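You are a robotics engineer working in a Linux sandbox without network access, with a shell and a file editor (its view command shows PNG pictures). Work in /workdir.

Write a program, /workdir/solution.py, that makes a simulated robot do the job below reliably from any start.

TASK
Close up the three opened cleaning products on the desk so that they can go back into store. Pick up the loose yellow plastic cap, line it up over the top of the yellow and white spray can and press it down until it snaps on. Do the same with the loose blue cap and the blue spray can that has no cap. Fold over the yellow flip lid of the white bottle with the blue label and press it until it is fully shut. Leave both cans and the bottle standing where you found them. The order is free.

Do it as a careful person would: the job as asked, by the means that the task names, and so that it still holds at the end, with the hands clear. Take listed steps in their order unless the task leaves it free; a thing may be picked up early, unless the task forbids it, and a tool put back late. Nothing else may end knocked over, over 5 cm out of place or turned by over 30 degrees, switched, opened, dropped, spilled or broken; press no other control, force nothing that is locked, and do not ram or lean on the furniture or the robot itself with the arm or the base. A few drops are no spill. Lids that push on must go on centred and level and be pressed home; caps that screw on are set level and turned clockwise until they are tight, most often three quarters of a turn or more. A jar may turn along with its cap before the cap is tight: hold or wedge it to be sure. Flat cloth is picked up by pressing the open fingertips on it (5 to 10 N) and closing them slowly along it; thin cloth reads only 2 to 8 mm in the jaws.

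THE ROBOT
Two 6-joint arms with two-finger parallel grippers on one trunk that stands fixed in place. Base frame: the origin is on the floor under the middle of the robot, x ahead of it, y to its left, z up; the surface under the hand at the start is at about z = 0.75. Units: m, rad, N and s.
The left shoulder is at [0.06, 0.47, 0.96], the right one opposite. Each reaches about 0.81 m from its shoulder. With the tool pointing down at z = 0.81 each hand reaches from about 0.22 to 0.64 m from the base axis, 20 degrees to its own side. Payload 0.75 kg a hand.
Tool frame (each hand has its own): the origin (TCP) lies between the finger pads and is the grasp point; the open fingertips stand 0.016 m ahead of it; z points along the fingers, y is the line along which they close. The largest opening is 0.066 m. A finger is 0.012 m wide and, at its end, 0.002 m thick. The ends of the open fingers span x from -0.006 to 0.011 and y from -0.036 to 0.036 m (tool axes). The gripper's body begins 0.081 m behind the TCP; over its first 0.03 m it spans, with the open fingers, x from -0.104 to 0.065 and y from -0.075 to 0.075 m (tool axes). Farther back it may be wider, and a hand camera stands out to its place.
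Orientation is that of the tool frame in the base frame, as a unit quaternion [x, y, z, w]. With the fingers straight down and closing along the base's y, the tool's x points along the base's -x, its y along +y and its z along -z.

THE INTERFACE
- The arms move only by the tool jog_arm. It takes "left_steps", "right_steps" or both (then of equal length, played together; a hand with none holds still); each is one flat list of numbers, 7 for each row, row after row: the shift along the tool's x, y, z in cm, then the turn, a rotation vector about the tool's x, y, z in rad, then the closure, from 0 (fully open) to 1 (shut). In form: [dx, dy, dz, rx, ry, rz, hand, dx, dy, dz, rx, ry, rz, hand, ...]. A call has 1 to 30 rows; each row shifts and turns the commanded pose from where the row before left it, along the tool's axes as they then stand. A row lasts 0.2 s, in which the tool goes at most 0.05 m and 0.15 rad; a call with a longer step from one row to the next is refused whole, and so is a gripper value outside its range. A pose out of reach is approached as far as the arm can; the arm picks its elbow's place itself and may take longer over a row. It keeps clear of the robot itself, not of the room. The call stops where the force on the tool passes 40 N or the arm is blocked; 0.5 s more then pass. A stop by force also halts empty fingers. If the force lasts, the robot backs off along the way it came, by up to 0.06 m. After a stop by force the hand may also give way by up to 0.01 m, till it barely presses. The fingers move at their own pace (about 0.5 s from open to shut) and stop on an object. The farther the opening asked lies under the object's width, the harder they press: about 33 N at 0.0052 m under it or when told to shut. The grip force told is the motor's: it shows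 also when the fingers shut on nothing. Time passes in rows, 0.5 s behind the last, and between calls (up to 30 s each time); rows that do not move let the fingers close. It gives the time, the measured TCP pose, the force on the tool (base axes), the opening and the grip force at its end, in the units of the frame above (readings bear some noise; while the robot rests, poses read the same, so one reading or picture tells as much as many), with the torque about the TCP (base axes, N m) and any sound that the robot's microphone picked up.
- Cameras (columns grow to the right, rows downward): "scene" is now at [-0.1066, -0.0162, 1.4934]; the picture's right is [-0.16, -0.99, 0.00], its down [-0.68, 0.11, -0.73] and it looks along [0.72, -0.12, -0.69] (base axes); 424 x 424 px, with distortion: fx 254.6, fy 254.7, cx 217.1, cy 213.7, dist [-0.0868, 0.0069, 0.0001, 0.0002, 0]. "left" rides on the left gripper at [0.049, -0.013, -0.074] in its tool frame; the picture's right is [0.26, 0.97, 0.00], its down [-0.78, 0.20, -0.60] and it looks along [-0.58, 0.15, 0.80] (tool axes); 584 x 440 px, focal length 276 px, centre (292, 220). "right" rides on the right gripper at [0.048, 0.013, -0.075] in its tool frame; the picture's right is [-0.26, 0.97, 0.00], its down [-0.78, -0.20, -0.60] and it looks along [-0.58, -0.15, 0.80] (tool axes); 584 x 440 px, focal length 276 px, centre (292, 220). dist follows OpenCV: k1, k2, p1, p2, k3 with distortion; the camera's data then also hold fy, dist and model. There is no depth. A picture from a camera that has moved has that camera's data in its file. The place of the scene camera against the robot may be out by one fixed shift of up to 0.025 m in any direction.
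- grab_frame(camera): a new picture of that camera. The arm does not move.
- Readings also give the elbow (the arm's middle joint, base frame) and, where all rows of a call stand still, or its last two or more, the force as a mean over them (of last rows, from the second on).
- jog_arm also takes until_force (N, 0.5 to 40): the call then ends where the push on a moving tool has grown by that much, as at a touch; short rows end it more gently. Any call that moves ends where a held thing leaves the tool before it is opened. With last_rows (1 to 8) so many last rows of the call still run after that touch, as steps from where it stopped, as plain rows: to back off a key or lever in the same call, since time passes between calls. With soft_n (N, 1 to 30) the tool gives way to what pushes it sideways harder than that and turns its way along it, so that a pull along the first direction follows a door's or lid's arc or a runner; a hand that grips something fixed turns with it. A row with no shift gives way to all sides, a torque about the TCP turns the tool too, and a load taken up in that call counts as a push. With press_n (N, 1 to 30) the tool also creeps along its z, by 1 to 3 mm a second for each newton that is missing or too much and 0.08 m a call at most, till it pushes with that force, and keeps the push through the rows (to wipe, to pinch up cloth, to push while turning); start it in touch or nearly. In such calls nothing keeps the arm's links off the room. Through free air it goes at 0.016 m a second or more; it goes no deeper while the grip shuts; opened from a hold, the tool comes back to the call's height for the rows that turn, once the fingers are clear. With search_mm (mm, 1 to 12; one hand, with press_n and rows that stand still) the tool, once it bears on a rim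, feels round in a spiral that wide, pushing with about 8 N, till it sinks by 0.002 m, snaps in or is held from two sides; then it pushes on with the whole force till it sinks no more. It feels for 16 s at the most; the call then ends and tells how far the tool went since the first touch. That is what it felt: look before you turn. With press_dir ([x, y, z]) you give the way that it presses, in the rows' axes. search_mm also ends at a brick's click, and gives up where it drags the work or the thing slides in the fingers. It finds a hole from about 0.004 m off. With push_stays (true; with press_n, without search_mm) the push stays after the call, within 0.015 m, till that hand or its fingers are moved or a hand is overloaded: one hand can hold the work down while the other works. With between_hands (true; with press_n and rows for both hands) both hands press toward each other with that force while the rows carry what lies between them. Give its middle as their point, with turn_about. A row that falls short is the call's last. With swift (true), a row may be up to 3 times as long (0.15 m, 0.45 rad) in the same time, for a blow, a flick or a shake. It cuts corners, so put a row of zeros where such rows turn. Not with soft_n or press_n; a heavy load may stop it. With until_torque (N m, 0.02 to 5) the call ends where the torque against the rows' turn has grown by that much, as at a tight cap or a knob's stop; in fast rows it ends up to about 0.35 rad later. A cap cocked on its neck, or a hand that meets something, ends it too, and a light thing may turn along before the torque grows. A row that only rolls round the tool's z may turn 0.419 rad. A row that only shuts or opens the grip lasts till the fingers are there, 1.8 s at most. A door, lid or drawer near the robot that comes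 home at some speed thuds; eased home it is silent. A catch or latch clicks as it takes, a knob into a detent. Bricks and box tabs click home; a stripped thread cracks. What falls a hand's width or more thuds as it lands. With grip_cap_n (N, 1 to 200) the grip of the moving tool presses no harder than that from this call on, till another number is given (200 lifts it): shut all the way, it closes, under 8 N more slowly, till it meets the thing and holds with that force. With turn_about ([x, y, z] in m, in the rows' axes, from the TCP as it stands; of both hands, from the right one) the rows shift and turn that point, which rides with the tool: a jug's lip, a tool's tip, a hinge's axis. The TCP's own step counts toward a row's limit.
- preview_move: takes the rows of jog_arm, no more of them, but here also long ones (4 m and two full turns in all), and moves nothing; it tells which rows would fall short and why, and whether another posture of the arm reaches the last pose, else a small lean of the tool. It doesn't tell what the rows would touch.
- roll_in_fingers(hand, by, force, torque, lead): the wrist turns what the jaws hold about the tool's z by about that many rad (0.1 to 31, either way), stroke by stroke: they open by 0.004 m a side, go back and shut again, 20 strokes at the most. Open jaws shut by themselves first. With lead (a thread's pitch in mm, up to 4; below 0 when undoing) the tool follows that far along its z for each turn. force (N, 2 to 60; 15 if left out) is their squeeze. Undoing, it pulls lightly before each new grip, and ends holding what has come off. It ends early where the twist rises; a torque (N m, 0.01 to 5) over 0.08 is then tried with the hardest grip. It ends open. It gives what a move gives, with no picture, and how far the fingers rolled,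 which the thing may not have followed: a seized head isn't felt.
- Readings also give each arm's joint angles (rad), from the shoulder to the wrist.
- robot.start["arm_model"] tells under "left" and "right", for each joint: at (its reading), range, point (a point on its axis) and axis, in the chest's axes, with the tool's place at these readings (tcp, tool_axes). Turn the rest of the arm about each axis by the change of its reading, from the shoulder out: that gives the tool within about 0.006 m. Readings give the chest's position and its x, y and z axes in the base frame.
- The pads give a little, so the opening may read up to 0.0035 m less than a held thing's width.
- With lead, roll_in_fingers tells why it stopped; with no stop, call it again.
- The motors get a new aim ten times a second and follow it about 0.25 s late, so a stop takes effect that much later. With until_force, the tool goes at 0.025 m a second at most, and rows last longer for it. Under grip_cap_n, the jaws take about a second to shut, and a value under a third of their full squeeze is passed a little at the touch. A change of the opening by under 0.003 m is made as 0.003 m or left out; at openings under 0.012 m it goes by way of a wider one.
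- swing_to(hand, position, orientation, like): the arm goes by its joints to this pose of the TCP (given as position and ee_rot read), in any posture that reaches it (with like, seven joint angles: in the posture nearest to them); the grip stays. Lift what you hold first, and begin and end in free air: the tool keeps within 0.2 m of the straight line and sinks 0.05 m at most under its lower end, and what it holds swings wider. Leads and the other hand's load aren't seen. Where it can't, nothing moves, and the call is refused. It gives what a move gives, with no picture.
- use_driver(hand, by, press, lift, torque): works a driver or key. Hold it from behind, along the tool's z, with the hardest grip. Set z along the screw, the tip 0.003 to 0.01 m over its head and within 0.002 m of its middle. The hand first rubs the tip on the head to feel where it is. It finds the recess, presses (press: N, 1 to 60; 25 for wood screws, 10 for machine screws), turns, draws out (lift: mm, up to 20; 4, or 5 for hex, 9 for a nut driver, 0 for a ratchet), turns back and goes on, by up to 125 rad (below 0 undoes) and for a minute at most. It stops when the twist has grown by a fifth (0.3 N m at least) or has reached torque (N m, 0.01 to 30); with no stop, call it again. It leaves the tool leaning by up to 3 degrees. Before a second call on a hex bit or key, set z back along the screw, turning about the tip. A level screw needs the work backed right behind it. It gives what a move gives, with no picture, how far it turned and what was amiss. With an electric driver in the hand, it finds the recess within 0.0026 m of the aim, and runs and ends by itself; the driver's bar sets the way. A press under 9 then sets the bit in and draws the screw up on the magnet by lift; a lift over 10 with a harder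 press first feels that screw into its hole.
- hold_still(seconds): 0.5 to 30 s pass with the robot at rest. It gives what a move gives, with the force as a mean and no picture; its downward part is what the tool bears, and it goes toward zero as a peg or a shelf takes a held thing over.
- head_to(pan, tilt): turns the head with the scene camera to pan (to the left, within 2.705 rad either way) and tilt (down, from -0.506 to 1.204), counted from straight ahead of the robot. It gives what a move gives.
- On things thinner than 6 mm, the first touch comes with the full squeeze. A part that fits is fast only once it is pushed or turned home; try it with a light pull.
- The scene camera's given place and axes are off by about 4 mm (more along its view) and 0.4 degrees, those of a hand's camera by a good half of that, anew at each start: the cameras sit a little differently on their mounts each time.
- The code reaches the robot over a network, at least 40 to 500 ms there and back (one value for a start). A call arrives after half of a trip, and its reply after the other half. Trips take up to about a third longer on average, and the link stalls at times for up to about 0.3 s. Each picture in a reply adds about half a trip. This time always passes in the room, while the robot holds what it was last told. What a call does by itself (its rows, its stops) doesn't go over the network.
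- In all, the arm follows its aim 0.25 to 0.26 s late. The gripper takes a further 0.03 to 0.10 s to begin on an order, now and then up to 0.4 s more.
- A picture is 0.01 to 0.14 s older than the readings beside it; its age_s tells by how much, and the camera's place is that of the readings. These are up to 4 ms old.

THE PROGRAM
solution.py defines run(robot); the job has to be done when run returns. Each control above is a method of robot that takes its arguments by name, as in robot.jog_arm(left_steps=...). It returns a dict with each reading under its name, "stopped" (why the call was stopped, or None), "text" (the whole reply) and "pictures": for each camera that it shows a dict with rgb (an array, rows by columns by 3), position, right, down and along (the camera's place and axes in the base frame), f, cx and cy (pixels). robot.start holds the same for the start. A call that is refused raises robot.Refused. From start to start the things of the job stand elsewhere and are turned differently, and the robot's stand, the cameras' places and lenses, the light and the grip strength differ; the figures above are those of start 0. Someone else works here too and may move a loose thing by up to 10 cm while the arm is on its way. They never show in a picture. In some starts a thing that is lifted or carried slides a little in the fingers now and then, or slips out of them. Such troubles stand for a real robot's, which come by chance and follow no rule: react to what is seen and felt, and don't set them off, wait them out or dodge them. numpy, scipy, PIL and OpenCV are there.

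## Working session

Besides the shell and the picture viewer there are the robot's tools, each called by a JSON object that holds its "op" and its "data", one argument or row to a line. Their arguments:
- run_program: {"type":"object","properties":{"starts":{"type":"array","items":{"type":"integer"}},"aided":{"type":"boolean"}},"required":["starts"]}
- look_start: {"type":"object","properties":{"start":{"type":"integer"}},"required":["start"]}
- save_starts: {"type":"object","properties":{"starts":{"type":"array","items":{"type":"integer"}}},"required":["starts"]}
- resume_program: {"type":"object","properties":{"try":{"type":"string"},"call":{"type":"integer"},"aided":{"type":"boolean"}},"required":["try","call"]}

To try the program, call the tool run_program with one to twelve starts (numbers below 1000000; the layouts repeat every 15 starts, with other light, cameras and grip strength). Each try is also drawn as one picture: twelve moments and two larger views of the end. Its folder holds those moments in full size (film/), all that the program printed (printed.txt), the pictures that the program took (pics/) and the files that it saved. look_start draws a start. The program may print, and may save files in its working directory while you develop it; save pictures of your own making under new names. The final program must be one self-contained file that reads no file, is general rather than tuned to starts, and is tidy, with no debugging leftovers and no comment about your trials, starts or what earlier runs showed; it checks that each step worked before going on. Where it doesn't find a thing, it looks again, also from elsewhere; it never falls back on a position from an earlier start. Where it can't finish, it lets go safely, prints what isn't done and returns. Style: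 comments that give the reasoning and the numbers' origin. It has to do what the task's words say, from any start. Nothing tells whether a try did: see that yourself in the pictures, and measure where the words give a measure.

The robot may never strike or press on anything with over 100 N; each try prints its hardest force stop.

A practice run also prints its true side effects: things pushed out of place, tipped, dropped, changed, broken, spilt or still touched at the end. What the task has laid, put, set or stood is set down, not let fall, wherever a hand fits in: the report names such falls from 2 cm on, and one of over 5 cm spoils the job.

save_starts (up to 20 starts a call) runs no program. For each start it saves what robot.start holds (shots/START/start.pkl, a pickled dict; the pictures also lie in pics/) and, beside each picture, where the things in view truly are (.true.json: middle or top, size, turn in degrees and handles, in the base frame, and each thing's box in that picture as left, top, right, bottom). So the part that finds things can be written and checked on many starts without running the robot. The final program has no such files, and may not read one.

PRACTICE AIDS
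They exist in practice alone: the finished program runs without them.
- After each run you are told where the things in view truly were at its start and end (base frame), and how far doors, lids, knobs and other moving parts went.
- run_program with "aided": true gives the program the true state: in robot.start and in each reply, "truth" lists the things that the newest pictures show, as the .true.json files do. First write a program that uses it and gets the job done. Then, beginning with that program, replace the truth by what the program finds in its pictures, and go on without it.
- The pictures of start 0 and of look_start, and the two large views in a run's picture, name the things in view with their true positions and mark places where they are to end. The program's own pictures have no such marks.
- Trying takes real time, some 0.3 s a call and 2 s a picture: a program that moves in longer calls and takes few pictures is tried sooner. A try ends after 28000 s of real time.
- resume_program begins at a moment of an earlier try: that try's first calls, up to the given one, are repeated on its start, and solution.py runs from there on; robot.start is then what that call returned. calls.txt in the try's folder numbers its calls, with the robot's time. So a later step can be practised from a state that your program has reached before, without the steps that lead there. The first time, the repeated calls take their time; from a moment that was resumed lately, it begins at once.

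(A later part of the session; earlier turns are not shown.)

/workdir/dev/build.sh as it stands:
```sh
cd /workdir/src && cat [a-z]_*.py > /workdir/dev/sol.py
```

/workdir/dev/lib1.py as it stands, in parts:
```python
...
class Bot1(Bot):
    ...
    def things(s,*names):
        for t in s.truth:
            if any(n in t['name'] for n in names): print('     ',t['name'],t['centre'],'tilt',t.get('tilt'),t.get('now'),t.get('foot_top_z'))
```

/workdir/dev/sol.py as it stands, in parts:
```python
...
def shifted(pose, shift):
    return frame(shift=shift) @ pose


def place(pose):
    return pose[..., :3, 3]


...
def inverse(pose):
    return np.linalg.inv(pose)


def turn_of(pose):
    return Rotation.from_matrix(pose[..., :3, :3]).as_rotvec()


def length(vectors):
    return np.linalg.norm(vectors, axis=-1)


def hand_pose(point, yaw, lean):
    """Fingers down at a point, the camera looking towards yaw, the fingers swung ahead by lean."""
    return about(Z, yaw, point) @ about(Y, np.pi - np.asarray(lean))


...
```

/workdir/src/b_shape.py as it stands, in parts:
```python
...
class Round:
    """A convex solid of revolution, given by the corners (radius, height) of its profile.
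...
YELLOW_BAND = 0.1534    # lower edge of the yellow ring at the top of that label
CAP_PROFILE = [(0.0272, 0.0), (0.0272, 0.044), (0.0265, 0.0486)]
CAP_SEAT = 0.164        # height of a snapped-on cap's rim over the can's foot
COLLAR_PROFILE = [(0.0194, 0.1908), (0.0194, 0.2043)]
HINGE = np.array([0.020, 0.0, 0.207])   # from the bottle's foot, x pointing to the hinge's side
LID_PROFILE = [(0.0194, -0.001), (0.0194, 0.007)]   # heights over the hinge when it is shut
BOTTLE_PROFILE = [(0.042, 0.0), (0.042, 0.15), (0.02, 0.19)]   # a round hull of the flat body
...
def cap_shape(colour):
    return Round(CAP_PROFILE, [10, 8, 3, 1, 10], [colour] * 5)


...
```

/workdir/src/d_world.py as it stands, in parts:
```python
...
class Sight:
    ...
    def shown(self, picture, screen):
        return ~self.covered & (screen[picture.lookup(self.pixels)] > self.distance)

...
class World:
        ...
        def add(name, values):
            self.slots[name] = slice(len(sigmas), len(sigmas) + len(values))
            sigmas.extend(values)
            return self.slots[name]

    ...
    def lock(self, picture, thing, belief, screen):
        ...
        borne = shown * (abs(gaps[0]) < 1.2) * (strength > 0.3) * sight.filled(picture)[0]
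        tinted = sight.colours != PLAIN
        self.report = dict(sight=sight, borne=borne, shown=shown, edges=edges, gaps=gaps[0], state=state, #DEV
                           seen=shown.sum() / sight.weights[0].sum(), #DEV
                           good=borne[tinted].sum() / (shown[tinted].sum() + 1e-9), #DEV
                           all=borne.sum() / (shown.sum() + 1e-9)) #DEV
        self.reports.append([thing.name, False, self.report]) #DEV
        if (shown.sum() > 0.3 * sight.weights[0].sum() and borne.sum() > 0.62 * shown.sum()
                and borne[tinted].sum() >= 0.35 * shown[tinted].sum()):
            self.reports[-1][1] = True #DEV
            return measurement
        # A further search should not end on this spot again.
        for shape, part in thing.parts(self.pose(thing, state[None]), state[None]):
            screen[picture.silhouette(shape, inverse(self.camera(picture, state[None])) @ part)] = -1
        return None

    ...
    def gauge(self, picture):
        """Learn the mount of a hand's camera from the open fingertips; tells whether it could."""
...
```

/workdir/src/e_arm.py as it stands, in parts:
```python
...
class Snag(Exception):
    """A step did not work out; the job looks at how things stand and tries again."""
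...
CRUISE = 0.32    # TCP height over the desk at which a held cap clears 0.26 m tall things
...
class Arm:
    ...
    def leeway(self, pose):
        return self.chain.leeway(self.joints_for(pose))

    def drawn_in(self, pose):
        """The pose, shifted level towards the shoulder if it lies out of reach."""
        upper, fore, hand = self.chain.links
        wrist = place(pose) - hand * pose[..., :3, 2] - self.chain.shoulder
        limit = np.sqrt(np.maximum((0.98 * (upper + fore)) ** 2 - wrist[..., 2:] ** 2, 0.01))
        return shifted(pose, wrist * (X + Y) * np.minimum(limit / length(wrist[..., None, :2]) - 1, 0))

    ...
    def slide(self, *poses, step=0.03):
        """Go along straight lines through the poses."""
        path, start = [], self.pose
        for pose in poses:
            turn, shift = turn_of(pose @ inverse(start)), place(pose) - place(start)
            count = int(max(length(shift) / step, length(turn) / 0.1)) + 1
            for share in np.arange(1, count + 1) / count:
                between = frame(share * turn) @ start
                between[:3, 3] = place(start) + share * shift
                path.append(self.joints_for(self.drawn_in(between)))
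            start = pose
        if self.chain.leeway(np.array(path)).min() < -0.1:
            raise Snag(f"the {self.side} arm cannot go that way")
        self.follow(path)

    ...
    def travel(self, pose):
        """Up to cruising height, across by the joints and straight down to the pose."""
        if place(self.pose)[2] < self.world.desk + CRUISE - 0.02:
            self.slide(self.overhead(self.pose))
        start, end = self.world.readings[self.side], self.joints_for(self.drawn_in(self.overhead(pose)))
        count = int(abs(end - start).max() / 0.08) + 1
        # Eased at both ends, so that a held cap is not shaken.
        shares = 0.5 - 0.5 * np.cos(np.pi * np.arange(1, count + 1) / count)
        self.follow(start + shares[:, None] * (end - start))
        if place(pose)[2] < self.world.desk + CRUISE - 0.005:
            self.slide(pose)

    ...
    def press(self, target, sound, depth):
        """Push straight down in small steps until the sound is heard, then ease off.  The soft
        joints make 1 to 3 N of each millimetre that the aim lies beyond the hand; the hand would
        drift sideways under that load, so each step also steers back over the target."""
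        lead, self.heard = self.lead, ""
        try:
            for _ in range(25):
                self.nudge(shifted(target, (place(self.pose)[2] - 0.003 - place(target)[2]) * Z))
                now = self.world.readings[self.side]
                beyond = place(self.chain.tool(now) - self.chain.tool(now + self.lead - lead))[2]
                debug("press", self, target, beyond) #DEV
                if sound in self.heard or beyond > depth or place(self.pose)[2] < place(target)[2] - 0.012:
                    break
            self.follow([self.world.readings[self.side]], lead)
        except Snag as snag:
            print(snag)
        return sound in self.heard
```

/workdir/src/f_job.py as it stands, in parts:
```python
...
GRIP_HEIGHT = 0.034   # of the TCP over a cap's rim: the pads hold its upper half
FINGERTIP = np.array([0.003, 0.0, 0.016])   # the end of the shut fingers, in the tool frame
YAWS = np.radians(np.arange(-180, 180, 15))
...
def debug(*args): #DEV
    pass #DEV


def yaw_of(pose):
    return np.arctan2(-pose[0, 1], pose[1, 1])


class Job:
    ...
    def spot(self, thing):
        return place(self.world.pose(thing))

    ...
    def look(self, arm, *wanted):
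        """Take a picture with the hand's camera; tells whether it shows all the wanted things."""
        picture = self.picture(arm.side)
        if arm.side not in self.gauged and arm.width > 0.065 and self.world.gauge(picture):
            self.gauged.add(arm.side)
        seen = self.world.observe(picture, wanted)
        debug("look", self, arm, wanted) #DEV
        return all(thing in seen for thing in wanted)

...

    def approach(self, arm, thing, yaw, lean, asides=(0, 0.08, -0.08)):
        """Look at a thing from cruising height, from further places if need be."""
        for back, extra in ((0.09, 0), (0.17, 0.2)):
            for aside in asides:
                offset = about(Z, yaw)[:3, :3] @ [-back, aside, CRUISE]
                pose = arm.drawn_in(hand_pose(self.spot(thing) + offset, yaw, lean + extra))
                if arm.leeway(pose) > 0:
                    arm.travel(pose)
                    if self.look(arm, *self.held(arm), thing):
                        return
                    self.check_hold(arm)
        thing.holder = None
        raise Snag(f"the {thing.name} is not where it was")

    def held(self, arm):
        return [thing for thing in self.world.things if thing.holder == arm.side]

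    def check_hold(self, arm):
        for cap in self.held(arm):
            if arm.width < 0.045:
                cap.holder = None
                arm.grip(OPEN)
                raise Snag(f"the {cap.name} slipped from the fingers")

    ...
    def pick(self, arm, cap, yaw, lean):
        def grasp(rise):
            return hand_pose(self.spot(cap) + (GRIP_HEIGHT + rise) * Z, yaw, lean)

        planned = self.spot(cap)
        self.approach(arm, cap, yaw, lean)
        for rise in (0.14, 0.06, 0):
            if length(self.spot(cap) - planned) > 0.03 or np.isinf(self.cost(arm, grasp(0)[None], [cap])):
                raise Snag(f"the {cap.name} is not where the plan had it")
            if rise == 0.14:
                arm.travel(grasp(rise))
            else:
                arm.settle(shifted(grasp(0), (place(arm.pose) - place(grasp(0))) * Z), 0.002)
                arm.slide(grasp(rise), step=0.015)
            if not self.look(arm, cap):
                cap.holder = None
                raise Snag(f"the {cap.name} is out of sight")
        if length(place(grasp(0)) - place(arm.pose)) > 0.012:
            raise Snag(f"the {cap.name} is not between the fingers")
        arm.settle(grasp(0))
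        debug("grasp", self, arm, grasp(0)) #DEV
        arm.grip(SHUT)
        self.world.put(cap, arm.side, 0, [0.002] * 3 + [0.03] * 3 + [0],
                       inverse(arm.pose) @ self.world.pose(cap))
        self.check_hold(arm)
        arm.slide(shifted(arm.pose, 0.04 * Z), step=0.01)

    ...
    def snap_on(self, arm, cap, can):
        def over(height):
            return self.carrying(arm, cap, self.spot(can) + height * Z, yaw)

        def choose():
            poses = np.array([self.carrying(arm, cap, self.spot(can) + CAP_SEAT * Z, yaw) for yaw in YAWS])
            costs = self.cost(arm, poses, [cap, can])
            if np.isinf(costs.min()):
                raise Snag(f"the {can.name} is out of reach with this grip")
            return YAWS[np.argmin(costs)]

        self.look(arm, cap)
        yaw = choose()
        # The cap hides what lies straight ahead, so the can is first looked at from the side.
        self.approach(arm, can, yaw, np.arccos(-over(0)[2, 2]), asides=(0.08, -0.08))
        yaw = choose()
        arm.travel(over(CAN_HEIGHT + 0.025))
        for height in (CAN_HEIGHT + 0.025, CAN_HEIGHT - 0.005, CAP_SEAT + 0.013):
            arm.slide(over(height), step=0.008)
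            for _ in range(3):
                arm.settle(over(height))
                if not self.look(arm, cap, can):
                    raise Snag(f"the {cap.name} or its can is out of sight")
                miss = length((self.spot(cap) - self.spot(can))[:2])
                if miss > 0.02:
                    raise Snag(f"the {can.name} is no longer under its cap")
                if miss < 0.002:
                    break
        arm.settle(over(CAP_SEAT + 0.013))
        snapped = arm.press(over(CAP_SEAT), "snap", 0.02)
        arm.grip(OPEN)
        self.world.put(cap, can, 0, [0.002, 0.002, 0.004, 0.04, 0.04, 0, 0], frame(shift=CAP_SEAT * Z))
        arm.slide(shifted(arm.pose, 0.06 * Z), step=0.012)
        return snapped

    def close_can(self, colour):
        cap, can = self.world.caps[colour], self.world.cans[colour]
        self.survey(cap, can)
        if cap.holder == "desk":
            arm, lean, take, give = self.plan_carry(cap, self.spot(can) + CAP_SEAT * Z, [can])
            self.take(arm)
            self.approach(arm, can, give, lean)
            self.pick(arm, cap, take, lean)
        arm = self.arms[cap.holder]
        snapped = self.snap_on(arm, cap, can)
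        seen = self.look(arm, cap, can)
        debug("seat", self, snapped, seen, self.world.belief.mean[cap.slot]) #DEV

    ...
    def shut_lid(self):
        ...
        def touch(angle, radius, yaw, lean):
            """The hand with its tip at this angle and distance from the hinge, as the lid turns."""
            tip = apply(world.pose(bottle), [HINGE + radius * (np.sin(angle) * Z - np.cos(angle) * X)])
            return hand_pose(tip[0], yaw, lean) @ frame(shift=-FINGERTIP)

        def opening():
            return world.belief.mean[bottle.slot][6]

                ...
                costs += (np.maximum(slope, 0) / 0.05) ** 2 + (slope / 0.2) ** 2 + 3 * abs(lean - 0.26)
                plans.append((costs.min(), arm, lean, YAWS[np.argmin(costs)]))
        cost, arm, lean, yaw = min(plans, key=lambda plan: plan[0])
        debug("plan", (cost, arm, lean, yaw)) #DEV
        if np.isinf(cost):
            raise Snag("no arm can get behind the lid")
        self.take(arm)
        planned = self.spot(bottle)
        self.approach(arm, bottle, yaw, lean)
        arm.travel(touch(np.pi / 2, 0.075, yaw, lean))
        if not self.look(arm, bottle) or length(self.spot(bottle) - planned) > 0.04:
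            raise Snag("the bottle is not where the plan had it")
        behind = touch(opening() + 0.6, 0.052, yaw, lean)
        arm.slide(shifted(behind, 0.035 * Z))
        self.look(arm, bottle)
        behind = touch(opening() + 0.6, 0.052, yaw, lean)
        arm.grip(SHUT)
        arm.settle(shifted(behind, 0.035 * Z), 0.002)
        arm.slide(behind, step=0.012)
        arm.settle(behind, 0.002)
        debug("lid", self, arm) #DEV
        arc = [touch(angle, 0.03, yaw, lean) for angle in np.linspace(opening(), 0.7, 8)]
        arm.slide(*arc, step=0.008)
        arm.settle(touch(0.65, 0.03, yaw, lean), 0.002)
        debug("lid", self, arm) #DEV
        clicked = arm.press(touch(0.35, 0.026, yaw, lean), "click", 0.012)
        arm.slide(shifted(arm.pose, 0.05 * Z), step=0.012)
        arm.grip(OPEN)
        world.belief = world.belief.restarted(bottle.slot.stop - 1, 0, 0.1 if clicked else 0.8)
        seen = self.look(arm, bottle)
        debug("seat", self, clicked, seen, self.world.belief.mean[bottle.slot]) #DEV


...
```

```bash
cd /workdir/src && python3 - <<'E'
s=open('b_shape.py').read()
s=s.replace("CAP_PROFILE = [(0.0272, 0.0), (0.0272, 0.044), (0.0265, 0.0486)]","CAP_PROFILE = [(0.0274, 0.0), (0.0270, 0.0459), (0.0261, 0.0489), (0.0241, 0.0506)]")
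s=s.replace("Round(CAP_PROFILE, [10, 8, 3, 1, 10], [colour] * 5)","Round(CAP_PROFILE, [10, 8, 3, 1, 3, 1, 8], [colour] * 7)")
s=s.replace("[(0.0194, 0.1908), (0.0194, 0.2043)]","[(0.0195, 0.1908), (0.0195, 0.2046)]").replace("[0.020, 0.0, 0.207]","[0.0197, 0.0, 0.207]").replace("[(0.0194, -0.001), (0.0194, 0.007)]","[(0.0196, -0.001), (0.0196, 0.0074)]")
open('b_shape.py','w').write(s)
s=open('d_world.py').read()
s=s.replace("borne[tinted].sum() >= 0.35 * shown[tinted].sum()):","borne[tinted].sum() >= max(0.35 * shown[tinted].sum(), 6 * tinted.any())):")
open('d_world.py','w').write(s)
s=open('e_arm.py').read()
s=s.replace('''        lead, self.heard = self.lead, ""
        try:
            for _ in range(25):
''','''        lead, beyond = self.lead, 0
        try:
            for _ in range(25):
                if sound in self.heard or beyond > depth or place(self.pose)[2] < place(target)[2] - 0.012:
                    break
''').replace('''                if sound in self.heard or beyond > depth or place(self.pose)[2] < place(target)[2] - 0.012:
                    break
            self.follow''','''            self.follow''')
open('e_arm.py','w').write(s)
s=open('f_job.py').read()
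s=s.replace("FINGERTIP = np.array([0.003, 0.0, 0.016])   # the end of the shut fingers, in the tool frame","FINGERTIP = np.array([0.010, 0.0, 0.016])   # the lowest corner of the shut, leaning fingers")
a=s.index("    def approach("); b=s.index("    def held(")
s=s[:a]+'''    def inspect(self, arm, things, level, yaw, lean, height=CRUISE):
        """Look at things from a height over the desk, from further sides if need be.  The camera
        is aimed at a level over the foot of the first one."""
        # Lines of sight in the tool frame: between the open fingers, or past a held cap.
        sights = [(-0.2, 0.55, 1), (-0.2, -0.55, 1)] if self.held(arm) else [(-0.45, 0, 1)]
        views = [(yaw + turn, sight) for turn in (0, 0.7, -0.7, 1.4, -1.4) for sight in sights]
        tries = 0
        for heading, sight in views:
            pose = hand_pose((self.world.desk + height) * Z, heading, lean)
            camera, ray = place(pose @ self.world.mounts[arm.side]), pose[:3, :3] @ sight
            offset = self.spot(things[0]) + level * Z - camera
            pose = arm.drawn_in(shifted(pose, offset - ray * offset[2] / ray[2]))
            if arm.leeway(pose) > 0.05 and place(pose)[0] > 0.1 and tries < 3:
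                tries += 1
                arm.travel(pose)
                if self.look(arm, *things):
                    return True
        return False

    def approach(self, arm, thing, level, yaw, lean=0.25):
        if not self.inspect(arm, [thing], level, yaw, lean):
            thing.holder = None
            raise Snag(f"the {thing.name} is not where it was")

'''+s[b:]
s=s.replace('''        picture = self.picture(arm.side)
        if arm.side not in self.gauged and arm.width > 0.065 and self.world.gauge(picture):
            self.gauged.add(arm.side)
''','''        self.check_hold(arm)
        wanted = (*self.held(arm), *wanted)
        picture = self.picture(arm.side)
        if arm.side not in self.gauged and arm.width > 0.065 and self.world.gauge(picture):
            self.gauged.add(arm.side)
            debug("gauged", arm.side, self.world.belief.mean[self.world.slots[arm.side + " mount"]] * 1000) #DEV
''')
s=s.replace("self.approach(arm, cap, yaw, lean)","self.approach(arm, cap, 0.03, yaw)")
s=s.replace('''        self.look(arm, cap)
        yaw = choose()''','''        self.look(arm)
        yaw = choose()''')
s=s.replace("self.approach(arm, can, yaw, np.arccos(-over(0)[2, 2]), asides=(0.08, -0.08))","self.approach(arm, can, 0.12, yaw, np.arccos(-over(0)[2, 2]))")
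s=s.replace("if not self.look(arm, cap, can):","if not self.look(arm, can):")
s=s.replace('''        snapped = arm.press(''','''        arm.heard = ""
        snapped = arm.press(''')
s=s.replace("self.approach(arm, can, give, lean)","self.approach(arm, can, 0.12, give)")
s=s.replace("        seen = self.look(arm, cap, can)\n","        seen = self.inspect(arm, [can, cap], 0.15, yaw_of(arm.pose), 0.55, 0.29)\n")
s=s.replace('''        self.approach(arm, bottle, yaw, lean)
        arm.travel(touch(np.pi / 2, 0.075, yaw, lean))
        if not self.look(arm, bottle) or length(self.spot(bottle) - planned) > 0.04:
            raise Snag("the bottle is not where the plan had it")
        behind = touch(opening() + 0.6, 0.052, yaw, lean)
        arm.slide(shifted(behind, 0.035 * Z))
''','''        self.approach(arm, bottle, 0.2, yaw, lean)
        seen = self.inspect(arm, [bottle], 0.21, yaw, lean, 0.28)
        if not seen or length(self.spot(bottle) - planned) > 0.04:
            raise Snag("the bottle is not where the plan had it")
        behind = touch(opening() + 0.6, 0.052, yaw, lean)
        arm.travel(shifted(behind, 0.035 * Z))
''')
s=s.replace('''        arc = [touch(angle, 0.03, yaw, lean) for angle in np.linspace(opening(), 0.7, 8)]
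''','''        arc = [touch(angle, 0.03, yaw, lean) for angle in np.linspace(max(opening(), 0.7), 0.7, 8)]
        arm.heard = ""
''').replace("        seen = self.look(arm, bottle)\n","        seen = self.inspect(arm, [bottle], 0.2, yaw, 0.55, 0.28)\n")
s=s.replace('''            if rise == 0.14:''','''            if rise == 0.14:''')
open('f_job.py','w').write(s)
s=open('e_arm.py').read()
s=s.replace('''        if place(self.pose)[2] < self.world.desk + CRUISE - 0.02:
''','''        if min(place(self.pose)[2], place(pose)[2]) > self.world.desk + 0.265 and length(
                place(self.pose) - place(pose)) < 0.2 and length(turn_of(pose @ inverse(self.pose))) < 0.7:
            return self.slide(pose)
        if place(self.pose)[2] < self.world.desk + CRUISE - 0.02:
''')
open('e_arm.py','w').write(s)
E
sh /workdir/dev/build.sh; cat > /workdir/dev/sm.sh <<'E'
# short summary of runs: sm.sh 011
for d in /workdir/runs/$1_*; do echo "== $(basename $d)"; grep -E "plan|Trying|Not done|seat|moved|Error|Traceback|END|stopped|!! [0-9]+ None" $d/printed.txt | sed -E 's/\| [a-z]+ (can|cap) (OK|--) [0-9./]+ //g' | cut -c1-${2:-130}; done
E
```

```text
(no output)
```

{"op": "run_program", "data": {
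  "starts": [1,2,3,4,5,6,7,8,9,10,11,12],
  "aided": true
}}

```text
start 1: the program ran to its end; ended at 262 s after 141 calls; force stops 0; side effects: cream cleaner tipped; cream cleaner was pushed out of place; cream cleaner is still touched; picture: runs/011_start1/film.png
truly, at the start (base frame, m): furniture polish can middle [0.487, -0.068, 0.847], turned -141.0 degrees; air freshener can middle [0.341, -0.255, 0.847], turned -99.0 degrees; cream cleaner flip lid middle [0.37, 0.13, 0.974], turned to 110.0 degrees (shut 0.0, open 150.0); cream cleaner middle [0.34, 0.13, 0.853], turned -90.0 degrees; lid middle [0.22, -0.01, 0.776], turned -90.0 degrees; lid middle [0.22, -0.23, 0.776], turned -90.0 degrees
truly, at the end (base frame, m): furniture polish can middle [0.487, -0.068, 0.847], turned -141.0 degrees; air freshener can middle [0.341, -0.253, 0.847], turned -99.0 degrees; cream cleaner flip lid middle [0.157, 0.139, 0.9], turned to 118.2 degrees (shut 0.0, open 150.0); lid middle [0.341, -0.253, 0.94], turned 129.0 degrees; squeegee middle [0.24, 0.67, 0.762], turned -90.0 degrees; paper ball middle [0.43, 0.611, 0.766], turned -90.0 degrees; paper cup middle [0.5, 0.73, 0.806], turned -90.0 degrees
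truly, parts that move: cream cleaner flip lid turns from 0 (shut) to 150 (open) degrees: 110 at the start, 110 to 120.3 on the way, 118.2 at the end; spray trigger turns from 0 (shut) to 19 (open) degrees: -0 at the start, -0 to -0 on the way, -0 at the end
.6  0.5 -0.7 -3.3 -1.3  5.7] blue cap[ 222.5 -233.2  790.7] tilt 0.4
[112 p28 t230] look right blue cap OK 1.00/0.74/0.74 | blue can OK 0.77/0.96/0.88 | yellow can -- 0.17/1.00/1.00
        tcp [ 389.4 -421.6 1069.5] dq [ 1.7  0.5 -0.6 -3.3 -1.3  5.6] blue cap[ 386.9 -422.3 1034.9] tilt 1.2 blue can[ 344.6 -254.2  750.8] tilt 0.0
[117 p29 t235] look right blue cap OK 1.00/0.77/0.77 | blue can OK 0.57/0.94/0.96 | yellow can -- 0.15/1.00/1.00
        tcp [ 346.2 -252.  1006.1] dq [ 1.6  0.4 -0.6 -3.3 -1.3  5.6] blue cap[ 343.9 -253.3  971.5] tilt 0.9 blue can[ 344.5 -254.3  750.8] tilt 0.0
[120 p30 t238] look right blue cap OK 1.00/0.82/0.82 | blue can OK 0.59/0.75/0.81 | yellow can -- 0.28/1.00/1.00
        tcp [ 345.9 -250.9  974.7] dq [ 1.6  0.4 -0.6 -3.3 -1.3  5.6] blue cap[ 343.4 -252.4  940.2] tilt 0.7 blue can[ 344.5 -254.3  750.7] tilt 0.0
[123 p31 t240] look right blue cap OK 1.00/0.87/0.87 | blue can OK 0.60/0.73/0.81 | yellow can -- 0.27/1.00/1.00
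        tcp [ 346.8 -252.   975.2] dq [ 1.6  0.4 -0.6 -3.3 -1.3  5.6] blue cap[ 344.  -253.7  940.7] tilt 0.4 blue can[ 344.5 -254.3  750.6] tilt 0.0
[126 p32 t243] look right blue cap OK 1.00/0.93/0.93 | blue can OK 0.59/0.79/0.83 | yellow can -- 0.28/1.00/1.00
        tcp [ 347.5 -251.4  961.8] dq [ 1.6  0.4 -0.5 -3.3 -1.4  5.6] blue cap[ 344.7 -253.   927.3] tilt 0.5 blue can[ 344.6 -254.3  750.5] tilt 0.0
[127 p32 t244] press [ 0.6 -0.  10.6] beyond 0.6 [1.2, 1.9, 6.9]  [118.3] [0, 0, 2, 0, 0, 0, 62, 0]
[128 p32 t245] press [-0.3  0.1  5.3] beyond -1.6 [-1.2, -1.6, 2.7]  [118.3] [0, 0, 1, 0, 0, 0, 62, 0]
[129 p32 t246] press [-0.3  0.4  3.3] beyond -0.6 [12.5, 7.6, 2.4]  [118.3] [0, 0, 1, 0, 0, 0, 62, 0]
[130 p32 t247] press [ 0.5 -0.4  1.5] beyond 0.6 [2.2, 2.6, 8.9]  [118.3] [0, 0, 2, 0, 0, 0, 62, 0]
[131 p32 t247] press [0.8 0.1 1.3] beyond 3.3 [1.1, -0.3, 11.3]  [118.3] [0, 0, 2, 0, 0, 0, 62, 0]
   !! 132 snap None
[132 p32 t248] press [ 0.1 -0.1  0.2] beyond 5.2 [0.6, 0.1, 15.2]  [118.3] [0, 0, 1, 0, 0, 0, 62, 0]
[139 p33 t257] look right blue can OK 0.65/0.73/0.78 | blue cap OK 1.00/1.00/1.00 | yellow can OK 0.71/1.00/0.96
        tcp [ 194.6 -354.9 1042.7] dq [ 1.7  0.6 -0.7 -3.3 -1.3  5.7] blue can[ 345.  -253.3  750.4] tilt 0.0 blue cap[ 344.7 -252.   914.3] tilt 0.5
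[139 p33 t257] seat True True [ 0.2  0.  -0.1] [-0.4 -0.2  0.   0. ] polish[487. -68. 847.] freshener[ 341. -253.  847.] flip[157. 139. 900.]a118.2 cap[ 341. -253.  940.] cap[220. -10. 776.]
END t 261.9 calls 141 pics 34 cpu 50

start 2: the program ran to its end; ended at 289 s after 185 calls; force stops 0; side effects: cream cleaner tipped; cream cleaner was pushed out of place; picture: runs/011_start2/film.png
truly, at the start (base frame, m): furniture polish can middle [0.383, -0.079, 0.847], turned 62.0 degrees; air freshener can middle [0.525, -0.219, 0.847], turned 84.0 degrees; cream cleaner flip lid middle [0.421, 0.13, 0.974], turned to 110.0 degrees (shut 0.0, open 150.0); cream cleaner middle [0.39, 0.13, 0.853], turned -90.0 degrees; lid middle [0.27, -0.01, 0.776], turned -90.0 degrees; lid middle [0.27, -0.23, 0.776], turned -90.0 degrees
truly, at the end (base frame, m): furniture polish can middle [0.385, -0.079, 0.847], turned 61.0 degrees; air freshener can middle [0.528, -0.218, 0.847], turned 84.0 degrees; cream cleaner flip lid middle [0.196, 0.128, 0.812], turned to 149.9 degrees (shut 0.0, open 150.0); squeegee middle [0.29, 0.67, 0.762], turned -90.0 degrees; paper ball middle [0.48, 0.611, 0.766], turned -90.0 degrees; lid middle [0.528, -0.218, 0.94], turned 152.0 degrees
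truly, parts that move: cream cleaner flip lid turns from 0 (shut) to 150 (open) degrees: 110 at the start, 104.1 to 149.9 on the way, 149.9 at the end; spray trigger turns from 0 (shut) to 19 (open) degrees: -0 at the start, -0 to -0 on the way, -0 at the end
 tcp [ 569.1 -392.1 1068.7] dq [ 1.1  0.3 -0.4 -2.1 -3.5 -1. ] blue cap[ 568.7 -392.  1034.8] tilt 0.7 blue can[ 538.3 -216.1  749.8] tilt 0.0
[146 p27 t239] look right blue cap OK 1.00/0.73/0.73 | blue can OK 0.44/1.00/0.91
        tcp [ 539.4 -215.  1005.1] dq [ 1.1  0.2 -0.3 -2.1 -3.5 -1. ] blue cap[ 540.2 -214.7  971. ] tilt 0.4 blue can[ 537.8 -216.1  749.9] tilt 0.0
[151 p28 t245] look right blue cap OK 1.00/0.73/0.73 | blue can OK 0.46/1.00/0.91
        tcp [ 537.9 -216.5 1003.8] dq [ 1.2  0.2 -0.3 -2.1 -3.5 -1. ] blue cap[ 538.7 -216.2  969.6] tilt 0.4 blue can[ 537.6 -216.1  750. ] tilt 0.0
[159 p29 t254] look right blue cap OK 1.00/0.74/0.74 | blue can OK 0.49/1.00/0.95
        tcp [ 537.1 -217.6  973.9] dq [ 1.2  0.2 -0.4 -2.1 -3.4 -1. ] blue cap[ 537.9 -217.3  939.6] tilt 0.3 blue can[ 537.4 -216.   750.3] tilt 0.0
[162 p30 t258] look right blue cap OK 1.00/0.77/0.77 | blue can OK 0.49/1.00/0.87
        tcp [ 538.3 -216.1  961.7] dq [ 1.2  0.2 -0.4 -2.1 -3.4 -1. ] blue cap[ 539.1 -215.7  927.2] tilt 0.3 blue can[ 537.2 -215.9  750.5] tilt 0.0
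[169 p30 t266] press [ 2.2 -0.2 15.7] beyond 6.7 [-16.6, -7.6, -5.4]  [149.9, -0.0] [0, 0, 3, 0, 0, 0, 0, 0, 90]
[170 p30 t268] press [-2.1  0.4 11.8] beyond 5.9 [-6.7, -4.3, -0.4]  [149.9, -0.0] [0, 0, 2, 0, 0, 0, 0, 0, 90]
[171 p30 t268] press [ 1.  -0.7 11.7] beyond 8.7 [-0.1, 0.4, 5.1]  [149.9, -0.0] [0, 0, 3, 0, 0, 0, 0, 0, 90]
[172 p30 t270] press [ 0.3 -0.8  6.3] beyond 6.4 [-13.7, -7.1, -2.6]  [149.9, -0.0] [0, 0, 2, 0, 0, 0, 0, 0, 90]
[173 p30 t271] press [-0.4  0.9  3. ] beyond 6.0 [16.0, 6.9, 2.7]  [149.9, -0.0] [0, 0, 2, 0, 0, 0, 0, 0, 90]
[174 p30 t272] press [0.3 0.7 2.2] beyond 8.2 [17.6, 10.5, 5.4]  [149.9, -0.0] [0, 0, 3, 0, 0, 0, 0, 0, 90]
[175 p30 t273] press [-0.4 -0.1  1.1] beyond 10.0 [8.0, 3.2, 11.2]  [149.9, -0.0] [0, 0, 3, 0, 0, 0, 0, 0, 90]
   !! 176 snap None
[176 p30 t274] press [ 0.5 -0.   0.6] beyond 12.5 [-18.7, -8.2, 0.3]  [149.9, -0.0] [0, 0, 1, 0, 0, 0, 0, 0, 90]
[183 p31 t284] look right blue can OK 0.54/0.94/0.92 | blue cap OK 1.00/1.00/1.00 | yellow can OK 0.35/0.95/0.90 | yellow cap -- 0.54/0.15/0.15
        tcp [ 382.9 -317.4 1042.3] dq [ 1.2  0.2 -0.4 -2.1 -3.4 -1. ] blue can[ 537.2 -216.   750.5] tilt 0.0 blue cap[ 536.5 -215.8  914.5] tilt 0.2
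[183 p31 t284] seat True True [0.  0.1 0. ] [-0.  -0.2 -0.   0. ] polish[385. -79. 847.] freshener[ 528. -218.  847.] flip[196. 128. 812.]a149.9 cap[ 528. -218.  940.] cap[385. -79. 940.]
END t 289.3 calls 185 pics 32 cpu 39

start 3: the program ran to its end; ended at 273 s after 133 calls; force stops 0; side effects: cream cleaner tipped; cream cleaner was pushed out of place; picture: runs/011_start3/film.png
truly, at the start (base frame, m): furniture polish can middle [0.53, -0.075, 0.847], turned 58.0 degrees; air freshener can middle [0.493, -0.24, 0.847], turned -102.0 degrees; cream cleaner flip lid middle [0.42, 0.13, 0.974], turned to 110.0 degrees (shut 0.0, open 150.0); cream cleaner middle [0.39, 0.13, 0.853], turned -90.0 degrees; lid middle [0.27, -0.23, 0.776], turned -90.0 degrees; lid middle [0.27, -0.01, 0.776], turned -90.0 degrees
truly, at the end (base frame, m): furniture polish can middle [0.53, -0.075, 0.847], turned 58.0 degrees; air freshener can middle [0.493, -0.24, 0.847], turned -102.0 degrees; cream cleaner flip lid middle [0.195, 0.127, 0.812], turned to 149.9 degrees (shut 0.0, open 150.0); squeegee middle [0.29, 0.67, 0.762], turned -90.0 degrees; lid middle [0.493, -0.24, 0.94], turned 131.0 degrees; paper ball middle [0.48, 0.611, 0.766], turned -90.0 degrees
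truly, parts that move: cream cleaner flip lid turns from 0 (shut) to 150 (open) degrees: 110 at the start, 110 to 149.9 on the way, 149.9 at the end; spray trigger turns from 0 (shut) to 19 (open) degrees: -0 at the start, -0 to -0 on the way, -0 at the end
lue cap[ 268.9 -227.9  749.9] tilt 0.0
[102 p26 t222] grasp [1.3 2.  0.9] [ 0.  -0.3  0. ] polish[530. -75. 847.] freshener[ 493. -240.  847.] flip[195. 127. 812.]a149.9 cap[ 270. -230.  776.] cap[270. -10. 776.] cream[306. 127. 773.]t90
[105 p27 t226] look right blue cap OK 1.00/0.87/0.87
        tcp [ 269.4 -224.6  824. ] dq [ 0.8 -0.   0.2 -1.5 -0.1 -4.1] blue cap[ 269.1 -225.2  789.6] tilt 0.6
[108 p28 t237] look right blue cap OK 1.00/0.94/0.94 | blue can OK 0.73/0.91/0.74 | yellow can OK 0.33/1.00/1.00 | blue cap moved OK 
        tcp [ 521.  -418.1 1069.5] dq [ 0.8 -0.2  0.3 -1.5 -0.1 -4.1] blue cap[ 520.6 -416.3 1030. ] tilt 1.5 blue can[ 491.2 -237.9  750.3] tilt 0.0
[113 p29 t244] look right blue cap OK 1.00/0.95/0.95 | blue can OK 0.40/1.00/0.93 | yellow can OK 0.60/1.00/0.98
        tcp [ 492.3 -237.9 1011.8] dq [ 0.8 -0.2  0.3 -1.5 -0.  -4.1] blue cap[ 492.4 -237.   971.9] tilt 0.3 blue can[ 490.9 -238.2  750.5] tilt 0.0
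[116 p30 t248] look right blue cap OK 1.00/0.91/0.91 | blue can OK 0.41/1.00/0.94 | yellow can OK 0.36/1.00/1.00
        tcp [ 492.2 -238.3  981.2] dq [ 0.8 -0.2  0.3 -1.5  0.  -4.1] blue cap[ 492.5 -237.3  941.1] tilt 0.5 blue can[ 490.8 -238.3  750.5] tilt 0.0
[119 p31 t251] look right blue cap OK 1.00/0.89/0.89 | blue can -- 0.40/0.00/0.49 | blue can OK 0.37/0.55/0.64 | yellow can -- 0.33/0.17/0.53 | blue cap moved OK 
        tcp [ 491.4 -239.   966.2] dq [ 0.8 -0.2  0.3 -1.5  0.  -4.1] blue cap[ 490.5 -239.7  921.7] tilt 1.2 blue can[ 490.9 -238.3  750.3] tilt 0.0
[122 p31 t256] press [-0.5  0.4 12.4] beyond 2.2 [4.2, 2.0, 5.8]  [149.9] [0, 0, 1, 0, 0, 0]
[123 p31 t257] press [-0.2 -0.4 11. ] beyond 3.8 [0.1, 1.4, 3.9]  [149.9] [0, 0, 1, 0, 0, 0]
[124 p31 t258] press [ 1.9  0.4 10.7] beyond 6.5 [-14.0, -7.3, -2.8]  [149.9] [0, 0, 1, 0, 0, 0]
[125 p31 t259] press [0.5 0.1 8.4] beyond 7.2 [3.2, 1.7, 7.2]  [149.9] [0, 0, 3, 0, 0, 0]
   !! 126 snap None
[126 p31 t260] press [1.  0.3 7.2] beyond 9.5 [11.5, 4.1, 13.7]  [149.9] [0, 1, 3, 0, 0, 0]
[131 p32 t267] look right blue can OK 0.54/1.00/0.94 | blue cap OK 1.00/1.00/1.00 | yellow can OK 0.32/1.00/1.00
        tcp [ 337.3 -342.2 1043.7] dq [ 0.8 -0.2  0.3 -1.5  0.  -4.1] blue can[ 490.9 -238.4  750.3] tilt 0.0 blue cap[ 491.6 -238.5  912.4] tilt 0.2
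[131 p32 t267] seat True True [ 0.1  0.2 -1.9] [ 0.1  0.2 -0.   0. ] polish[530. -75. 847.] freshener[ 493. -240.  847.] flip[195. 127. 812.]a149.9 cap[ 493. -240.  940.] cap[270. -10. 776.]
END t 272.3 calls 133 pics 33 cpu 39

start 4: the program ran to its end; ended at 259 s after 135 calls; force stops 0; side effects: cream cleaner tipped; cream cleaner was pushed out of place; picture: runs/011_start4/film.png
truly, at the start (base frame, m): furniture polish can middle [0.454, 0.141, 0.847], turned -109.0 degrees; air freshener can middle [0.503, -0.067, 0.847], turned -113.0 degrees; cream cleaner flip lid middle [0.42, 0.23, 0.974], turned to 110.0 degrees (shut 0.0, open 150.0); cream cleaner middle [0.39, 0.23, 0.853], turned -90.0 degrees; lid middle [0.27, 0.09, 0.776], turned -90.0 degrees; lid middle [0.27, -0.13, 0.776], turned -90.0 degrees
truly, at the end (base frame, m): furniture polish can middle [0.454, 0.14, 0.847], turned -109.0 degrees; air freshener can middle [0.503, -0.067, 0.847], turned -113.0 degrees; cream cleaner flip lid middle [0.203, 0.222, 0.812], turned to 149.9 degrees (shut 0.0, open 150.0)
truly, parts that move: cream cleaner flip lid turns from 0 (shut) to 150 (open) degrees: 110 at the start, 110 to 150 on the way, 149.9 at the end; spray trigger turns from 0 (shut) to 19 (open) degrees: -0 at the start, -0 to -0 on the way, -0 at the end
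lue cap[ 265.2 -133.8  750.7] tilt 0.0
Trying again: the blue cap is out of sight
[115 p27 t204] survey yellow can OK 0.40/0.94/0.97 | blue can OK 1.00/1.00/0.95 | bottle -- 0.51/0.00/0.00 | yellow cap OK 1.00/0.78/0.78 | blue cap OK 1.00/0.97/0.97
        yellow can[452.9 137.8 750.7] blue can[500.4 -71.6 750.7] bottle[389.8 227.7 750.7] yellow cap[452.5 137.9 914.6] blue cap[ 265.2 -133.7  750.7] [-0.  0.]
        true polish[454. 140. 847.] freshener[503. -67. 847.] flip[203. 222. 812.]a149.9
[115 p27 t204] plan 1.01 right [ 30. 135.  45.]
[117 p28 t210] look right blue can OK 1.00/0.97/0.94 | yellow can -- 0.12/0.88/0.89 | bottle -- 0.14/0.00/0.00
        tcp [ 398.8 -165.3 1071.8] dq [ 0.3 -0.  -0.2 -1.4  0.3 -2.4] blue can[500.5 -71.5 750.7] tilt 0.0
[119 p29 t216] look right blue cap OK 1.00/0.82/0.82 | yellow can -- 0.08/1.00/1.00 | blue can OK 1.00/0.97/0.92 | yellow cap -- 0.28/1.00/1.00
        tcp [ 421.  -277.8 1071.6] dq [ 0.3 -0.1 -0.2 -1.4  0.3 -2.3] blue cap[ 264.7 -133.7  750.7] tilt 0.0
[122 p30 t220] look right blue cap -- 0.14/0.82/0.82 | blue cap -- 0.14/0.83/0.83
        tcp [ 258.1 -132.5  929. ] dq [ 0.3 -0.1 -0.2 -1.4  0.3 -2.3] blue cap[ 264.7 -133.7  750.7] tilt 0.0
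Trying again: the blue cap is out of sight
[126 p31 t232] survey yellow can OK 0.40/0.94/0.97 | blue can OK 1.00/1.00/0.97 | bottle -- 0.51/0.00/0.00 | yellow cap OK 1.00/0.76/0.76 | blue cap OK 1.00/0.97/0.97
        yellow can[452.5 137.5 750.6] blue can[499.8 -71.9 750.6] bottle[389.6 227.5 750.6] yellow cap[452.1 137.5 914.5] blue cap[ 264.8 -133.4  750.6] [-0.  0.]
        true polish[454. 140. 847.] freshener[503. -67. 847.] flip[203. 222. 812.]a149.9
[126 p31 t232] plan 1.01 right [ 30. 135.  45.]
[128 p32 t238] look right blue can OK 1.00/0.93/0.91 | yellow can -- 0.12/0.88/0.89 | bottle -- 0.14/0.00/0.00
        tcp [ 401.2 -165.7 1073.5] dq [ 0.3 -0.1 -0.1 -1.4  0.3 -2.3] blue can[499.9 -71.7 750.7] tilt 0.0
[130 p33 t244] look right blue cap OK 1.00/0.82/0.82 | yellow can -- 0.08/1.00/1.00 | blue can OK 1.00/1.00/0.94 | yellow cap -- 0.26/1.00/1.00
        tcp [ 419.3 -279.1 1069.3] dq [ 0.3 -0.1 -0.1 -1.4  0.3 -2.3] blue cap[ 264.3 -133.5  750.7] tilt 0.0
[133 p34 t248] look right blue cap -- 0.15/0.81/0.81 | blue cap -- 0.15/0.89/0.89
        tcp [ 258.  -135.9  925.8] dq [ 0.3 -0.1 -0.1 -1.4  0.3 -2.3] blue cap[ 264.3 -133.5  750.7] tilt 0.0
Trying again: the blue cap is out of sight
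Not done: the blue cap is not on
END t 258.6 calls 135 pics 35 cpu 46

start 5: the program ran to its end; ended at 211 s after 124 calls; force stops 0; side effects: none; picture: runs/011_start5/film.png
truly, at the start (base frame, m): furniture polish can middle [0.54, -0.283, 0.847], turned 163.0 degrees; air freshener can middle [0.349, -0.355, 0.847], turned 30.0 degrees; cream cleaner flip lid middle [0.471, 0.13, 0.974], turned to 110.0 degrees (shut 0.0, open 150.0); lid middle [0.32, -0.23, 0.776], turned -90.0 degrees; lid middle [0.32, -0.01, 0.776], turned -90.0 degrees
truly, at the end (base frame, m): furniture polish can middle [0.54, -0.283, 0.847], turned 163.0 degrees; air freshener can middle [0.349, -0.355, 0.847], turned 30.0 degrees; cream cleaner flip lid middle [0.44, 0.13, 0.96], turned to -0.0 degrees (shut 0.0, open 150.0); lid middle [0.54, -0.283, 0.94], turned -178.0 degrees; squeegee middle [0.34, 0.67, 0.762], turned -90.0 degrees
truly, parts that move: cream cleaner flip lid turns from 0 (shut) to 150 (open) degrees: 110 at the start, -0 to 110 on the way, -0 at the end; spray trigger turns from 0 (shut) to 19 (open) degrees: -0 at the start, -0 to -0 on the way, -0 at the end; spray nozzle turns from 0 (shut) to 90 (open) degrees: 0 at the start, 0 to 0 on the way, 0 at the end
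435.5 132.4 751.6] yellow cap[ 519.5 -285.1  922.6] blue cap[ 318.1 -229.6  751.6] [-0. -0.]
        true polish[ 540. -283.  847.] freshener[ 349. -355.  847.] flip[440. 130. 960.]a-0.0 cap[ 540. -283.  940.]
[104 p23 t165] plan 0.86 right [ 25. -45. -15.]
[106 p24 t171] look right blue can OK 1.00/0.75/0.72 | yellow can -- 0.19/1.00/1.00 | yellow cap -- 0.50/0.59/0.59 | blue cap OK 0.81/0.86/0.86
        tcp [ 206.5 -328.1 1074.5] dq [-0.6 -0.  -0.4  1.7  1.3  1.1] blue can[ 346.7 -354.7  751.8] tilt 0.0
[108 p25 t175] look right blue cap OK 1.00/1.00/1.00 | yellow can OK 0.49/0.94/0.91 | blue can OK 1.00/1.00/1.00 | yellow cap -- 1.00/0.19/0.19
        tcp [ 159.   -84.2 1066.5] dq [-0.6 -0.  -0.4  1.6  1.3  1.1] blue cap[ 317.5 -228.7  751.6] tilt 0.0
[111 p26 t180] look right blue cap -- 0.23/0.63/0.63 | blue cap -- 0.23/0.63/0.63 | yellow can -- 0.14/1.00/1.00 | blue can OK 0.87/1.00/0.82 | yellow cap -- 0.35/0.00/0.00
        tcp [ 319.3 -230.6  928.8] dq [-0.6 -0.  -0.4  1.6  1.2  1.1] blue cap[ 317.6 -228.7  751.4] tilt 0.0
Trying again: the blue cap is out of sight
[115 p27 t188] survey yellow can OK 0.42/1.00/0.97 | blue can OK 1.00/0.93/0.95 | bottle OK 0.51/1.00/1.00 | yellow cap -- 1.00/0.24/0.24 | blue cap OK 1.00/0.95/0.95
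        yellow can[ 537.5 -281.6  751.4] blue can[ 346.8 -354.8  751.4] bottle[435.6 132.6 751.4] yellow cap[ 519.6 -285.1  922.5] blue cap[ 317.8 -229.2  751.4] [-0. -0.]
        true polish[ 540. -283.  847.] freshener[ 349. -355.  847.] flip[440. 130. 960.]a-0.0 cap[ 540. -283.  940.]
[115 p27 t188] plan 0.86 right [ 25. -45. -15.]
[117 p28 t195] look right blue can OK 1.00/0.82/0.74 | yellow can -- 0.18/1.00/1.00 | yellow cap -- 0.45/0.50/0.50 | blue cap OK 0.79/0.84/0.84
        tcp [ 205.8 -328.9 1074.4] dq [-0.6 -0.  -0.4  1.6  1.3  1.1] blue can[ 346.7 -354.7  751.6] tilt 0.0
[119 p29 t198] look right blue cap OK 1.00/1.00/1.00 | yellow can OK 0.48/0.94/0.91 | blue can OK 1.00/0.97/0.96 | yellow cap -- 1.00/0.20/0.20
        tcp [ 160.2  -85.1 1066.3] dq [-0.6 -0.  -0.4  1.6  1.2  1.1] blue cap[ 317.6 -228.7  751.4] tilt 0.0
[122 p30 t203] look right blue cap -- 0.23/0.63/0.63 | blue cap -- 0.23/0.62/0.62 | yellow can -- 0.14/1.00/1.00 | blue can OK 0.87/1.00/0.91 | yellow cap -- 0.37/0.00/0.00
        tcp [ 319.4 -230.5  928.7] dq [-0.6 -0.  -0.4  1.6  1.2  1.1] blue cap[ 317.6 -228.7  751.3] tilt 0.0
Trying again: the blue cap is out of sight
Not done: the blue cap is not on
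END t 210.9 calls 124 pics 31 cpu 39

start 6: the program ran to its end; ended at 345 s after 195 calls; force stops 0; side effects: cream cleaner tipped; cream cleaner was pushed out of place; picture: runs/011_start6/film.png
truly, at the start (base frame, m): furniture polish can middle [0.334, -0.173, 0.847], turned -115.0 degrees; air freshener can middle [0.422, -0.365, 0.847], turned -44.0 degrees; cream cleaner flip lid middle [0.421, 0.08, 0.974], turned to 110.0 degrees (shut 0.0, open 150.0); cream cleaner middle [0.39, 0.08, 0.853], turned -90.0 degrees; lid middle [0.27, -0.06, 0.776], turned -90.0 degrees; lid middle [0.27, -0.28, 0.776], turned -90.0 degrees
truly, at the end (base frame, m): furniture polish can middle [0.335, -0.173, 0.847], turned -115.0 degrees; air freshener can middle [0.422, -0.365, 0.847], turned -44.0 degrees; cream cleaner flip lid middle [0.195, 0.072, 0.812], turned to 149.9 degrees (shut 0.0, open 150.0); lid middle [0.223, -0.646, 0.776], turned -152.0 degrees; squeegee middle [0.29, 0.62, 0.762], turned -90.0 degrees; lid middle [0.335, -0.173, 0.94], turned 101.0 degrees; spray head middle [0.647, -0.536, 0.884], turned -71.0 degrees; paper ball middle [0.48, 0.561, 0.766], turned -90.0 degrees; spray trigger middle [0.658, -0.565, 0.96], turned to -0.0 degrees (shut 0.0, open 19.0)
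truly, parts that move: cream cleaner flip lid turns from 0 (shut) to 150 (open) degrees: 110 at the start, 95.5 to 149.9 on the way, 149.9 at the end; spray nozzle turns from 0 (shut) to 90 (open) degrees: 0 at the start, 0 to 0 on the way, 0 at the end; spray trigger turns from 0 (shut) to 19 (open) degrees: -0 at the start, -0 to -0 on the way, -0 at the end
 cap OK 1.00/0.98/0.98 | blue can -- 0.07/0.00/0.80
        tcp [ 424.2 -361.6 1015.1] dq [ 0.   0.1 -0.   1.7 -1.2  4.2] blue cap[ 425.3 -361.5  958.4] tilt 3.1
[176 p38 t315] look right blue cap OK 1.00/0.98/0.98 | blue can OK 0.67/1.00/0.83 | blue cap moved OK 
        tcp [ 309.7 -541.8 1069.3] dq [ 0.   0.1 -0.   1.7 -1.2  4.2] blue cap[ 312.5 -540.5 1007.1] tilt 1.8 blue can[ 426.3 -361.2  748.5] tilt 0.0
[181 p39 t324] look right blue cap OK 1.00/0.99/0.99 | blue can -- 0.34/0.00/0.67 | blue can -- 0.16/0.00/0.57
        tcp [ 422.6 -359.9 1030.3] dq [ 0.   0.1 -0.   1.7 -1.2  4.2] blue cap[ 427.6 -360.8  967.9] tilt 0.2 blue can[ 426.3 -361.2  748.5] tilt 0.0
Trying again: the blue cap or its can is out of sight
[182 p40 t324] look right blue cap OK 1.00/1.00/1.00
        tcp [ 422.9 -359.7 1031. ] dq [ 0.   0.1 -0.1  1.7 -1.2  4.2] blue cap[ 427.9 -360.6  968.4] tilt 0.2
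[185 p41 t330] look right blue cap OK 1.00/0.95/0.95 | blue can OK 0.65/1.00/0.91
        tcp [ 254.6 -505.3 1069.9] dq [ 0.   0.1 -0.   1.7 -1.2  4.2] blue cap[ 259.9 -505.8 1007. ] tilt 0.7 blue can[ 426.2 -361.2  748.5] tilt 0.0
[193 p42 t339] look right blue cap OK 1.00/0.99/0.99 | blue can -- 0.16/0.00/0.64 | blue can -- 0.23/0.00/0.51
        tcp [ 421.  -361.2 1030.8] dq [ 0.   0.1 -0.   1.7 -1.2  4.2] blue cap[ 425.8 -362.4  967.8] tilt 0.2 blue can[ 426.2 -361.2  748.5] tilt 0.0
Trying again: the blue cap or its can is out of sight
Not done: the blue cap is not on
   !! 195 thud, thud stopped in row 11 (right hand): the held thing left the tool; the commanded pose is now the measured one
Traceback (most recent call last):
  File "/workdir/dev/wrap.py", line 44, in run
    try: sol.run(rec)
         ~~~~~~~^^^^^
  File "/workdir/dev/sol.py", line 1163, in run
    job.park(arm)
    ~~~~~~~~^^^^^
  File "/workdir/dev/sol.py", line 895, in park
    arm.travel(hand_pose(point, 0.2 * outward, lean))
    ~~~~~~~~~~^^^^^^^^^^^^^^^^^^^^^^^^^^^^^^^^^^^^^^^
  File "/workdir/dev/sol.py", line 801, in travel
    self.follow(start + shares[:, None] * (end - start))
    ~~~~~~~~~~~^^^^^^^^^^^^^^^^^^^^^^^^^^^^^^^^^^^^^^^^^
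  File "/workdir/dev/sol.py", line 770, in follow
    self.send(aims)
    ~~~~~~~~~^^^^^^
  File "/workdir/dev/sol.py", line 760, in send
    raise Snag(f"the {self.side} arm stopped: {trouble}")
sol.Snag: the right arm stopped: stopped in row 11 (right hand): the held thing left the tool; the commanded pose is now the measured one
END t 345.2 calls 195 pics 43 cpu 55

start 7: the program ran to its end; ended at 257 s after 144 calls; force stops 0; side effects: cream cleaner tipped; cream cleaner was pushed out of place; cream cleaner is still touched; picture: runs/011_start7/film.png
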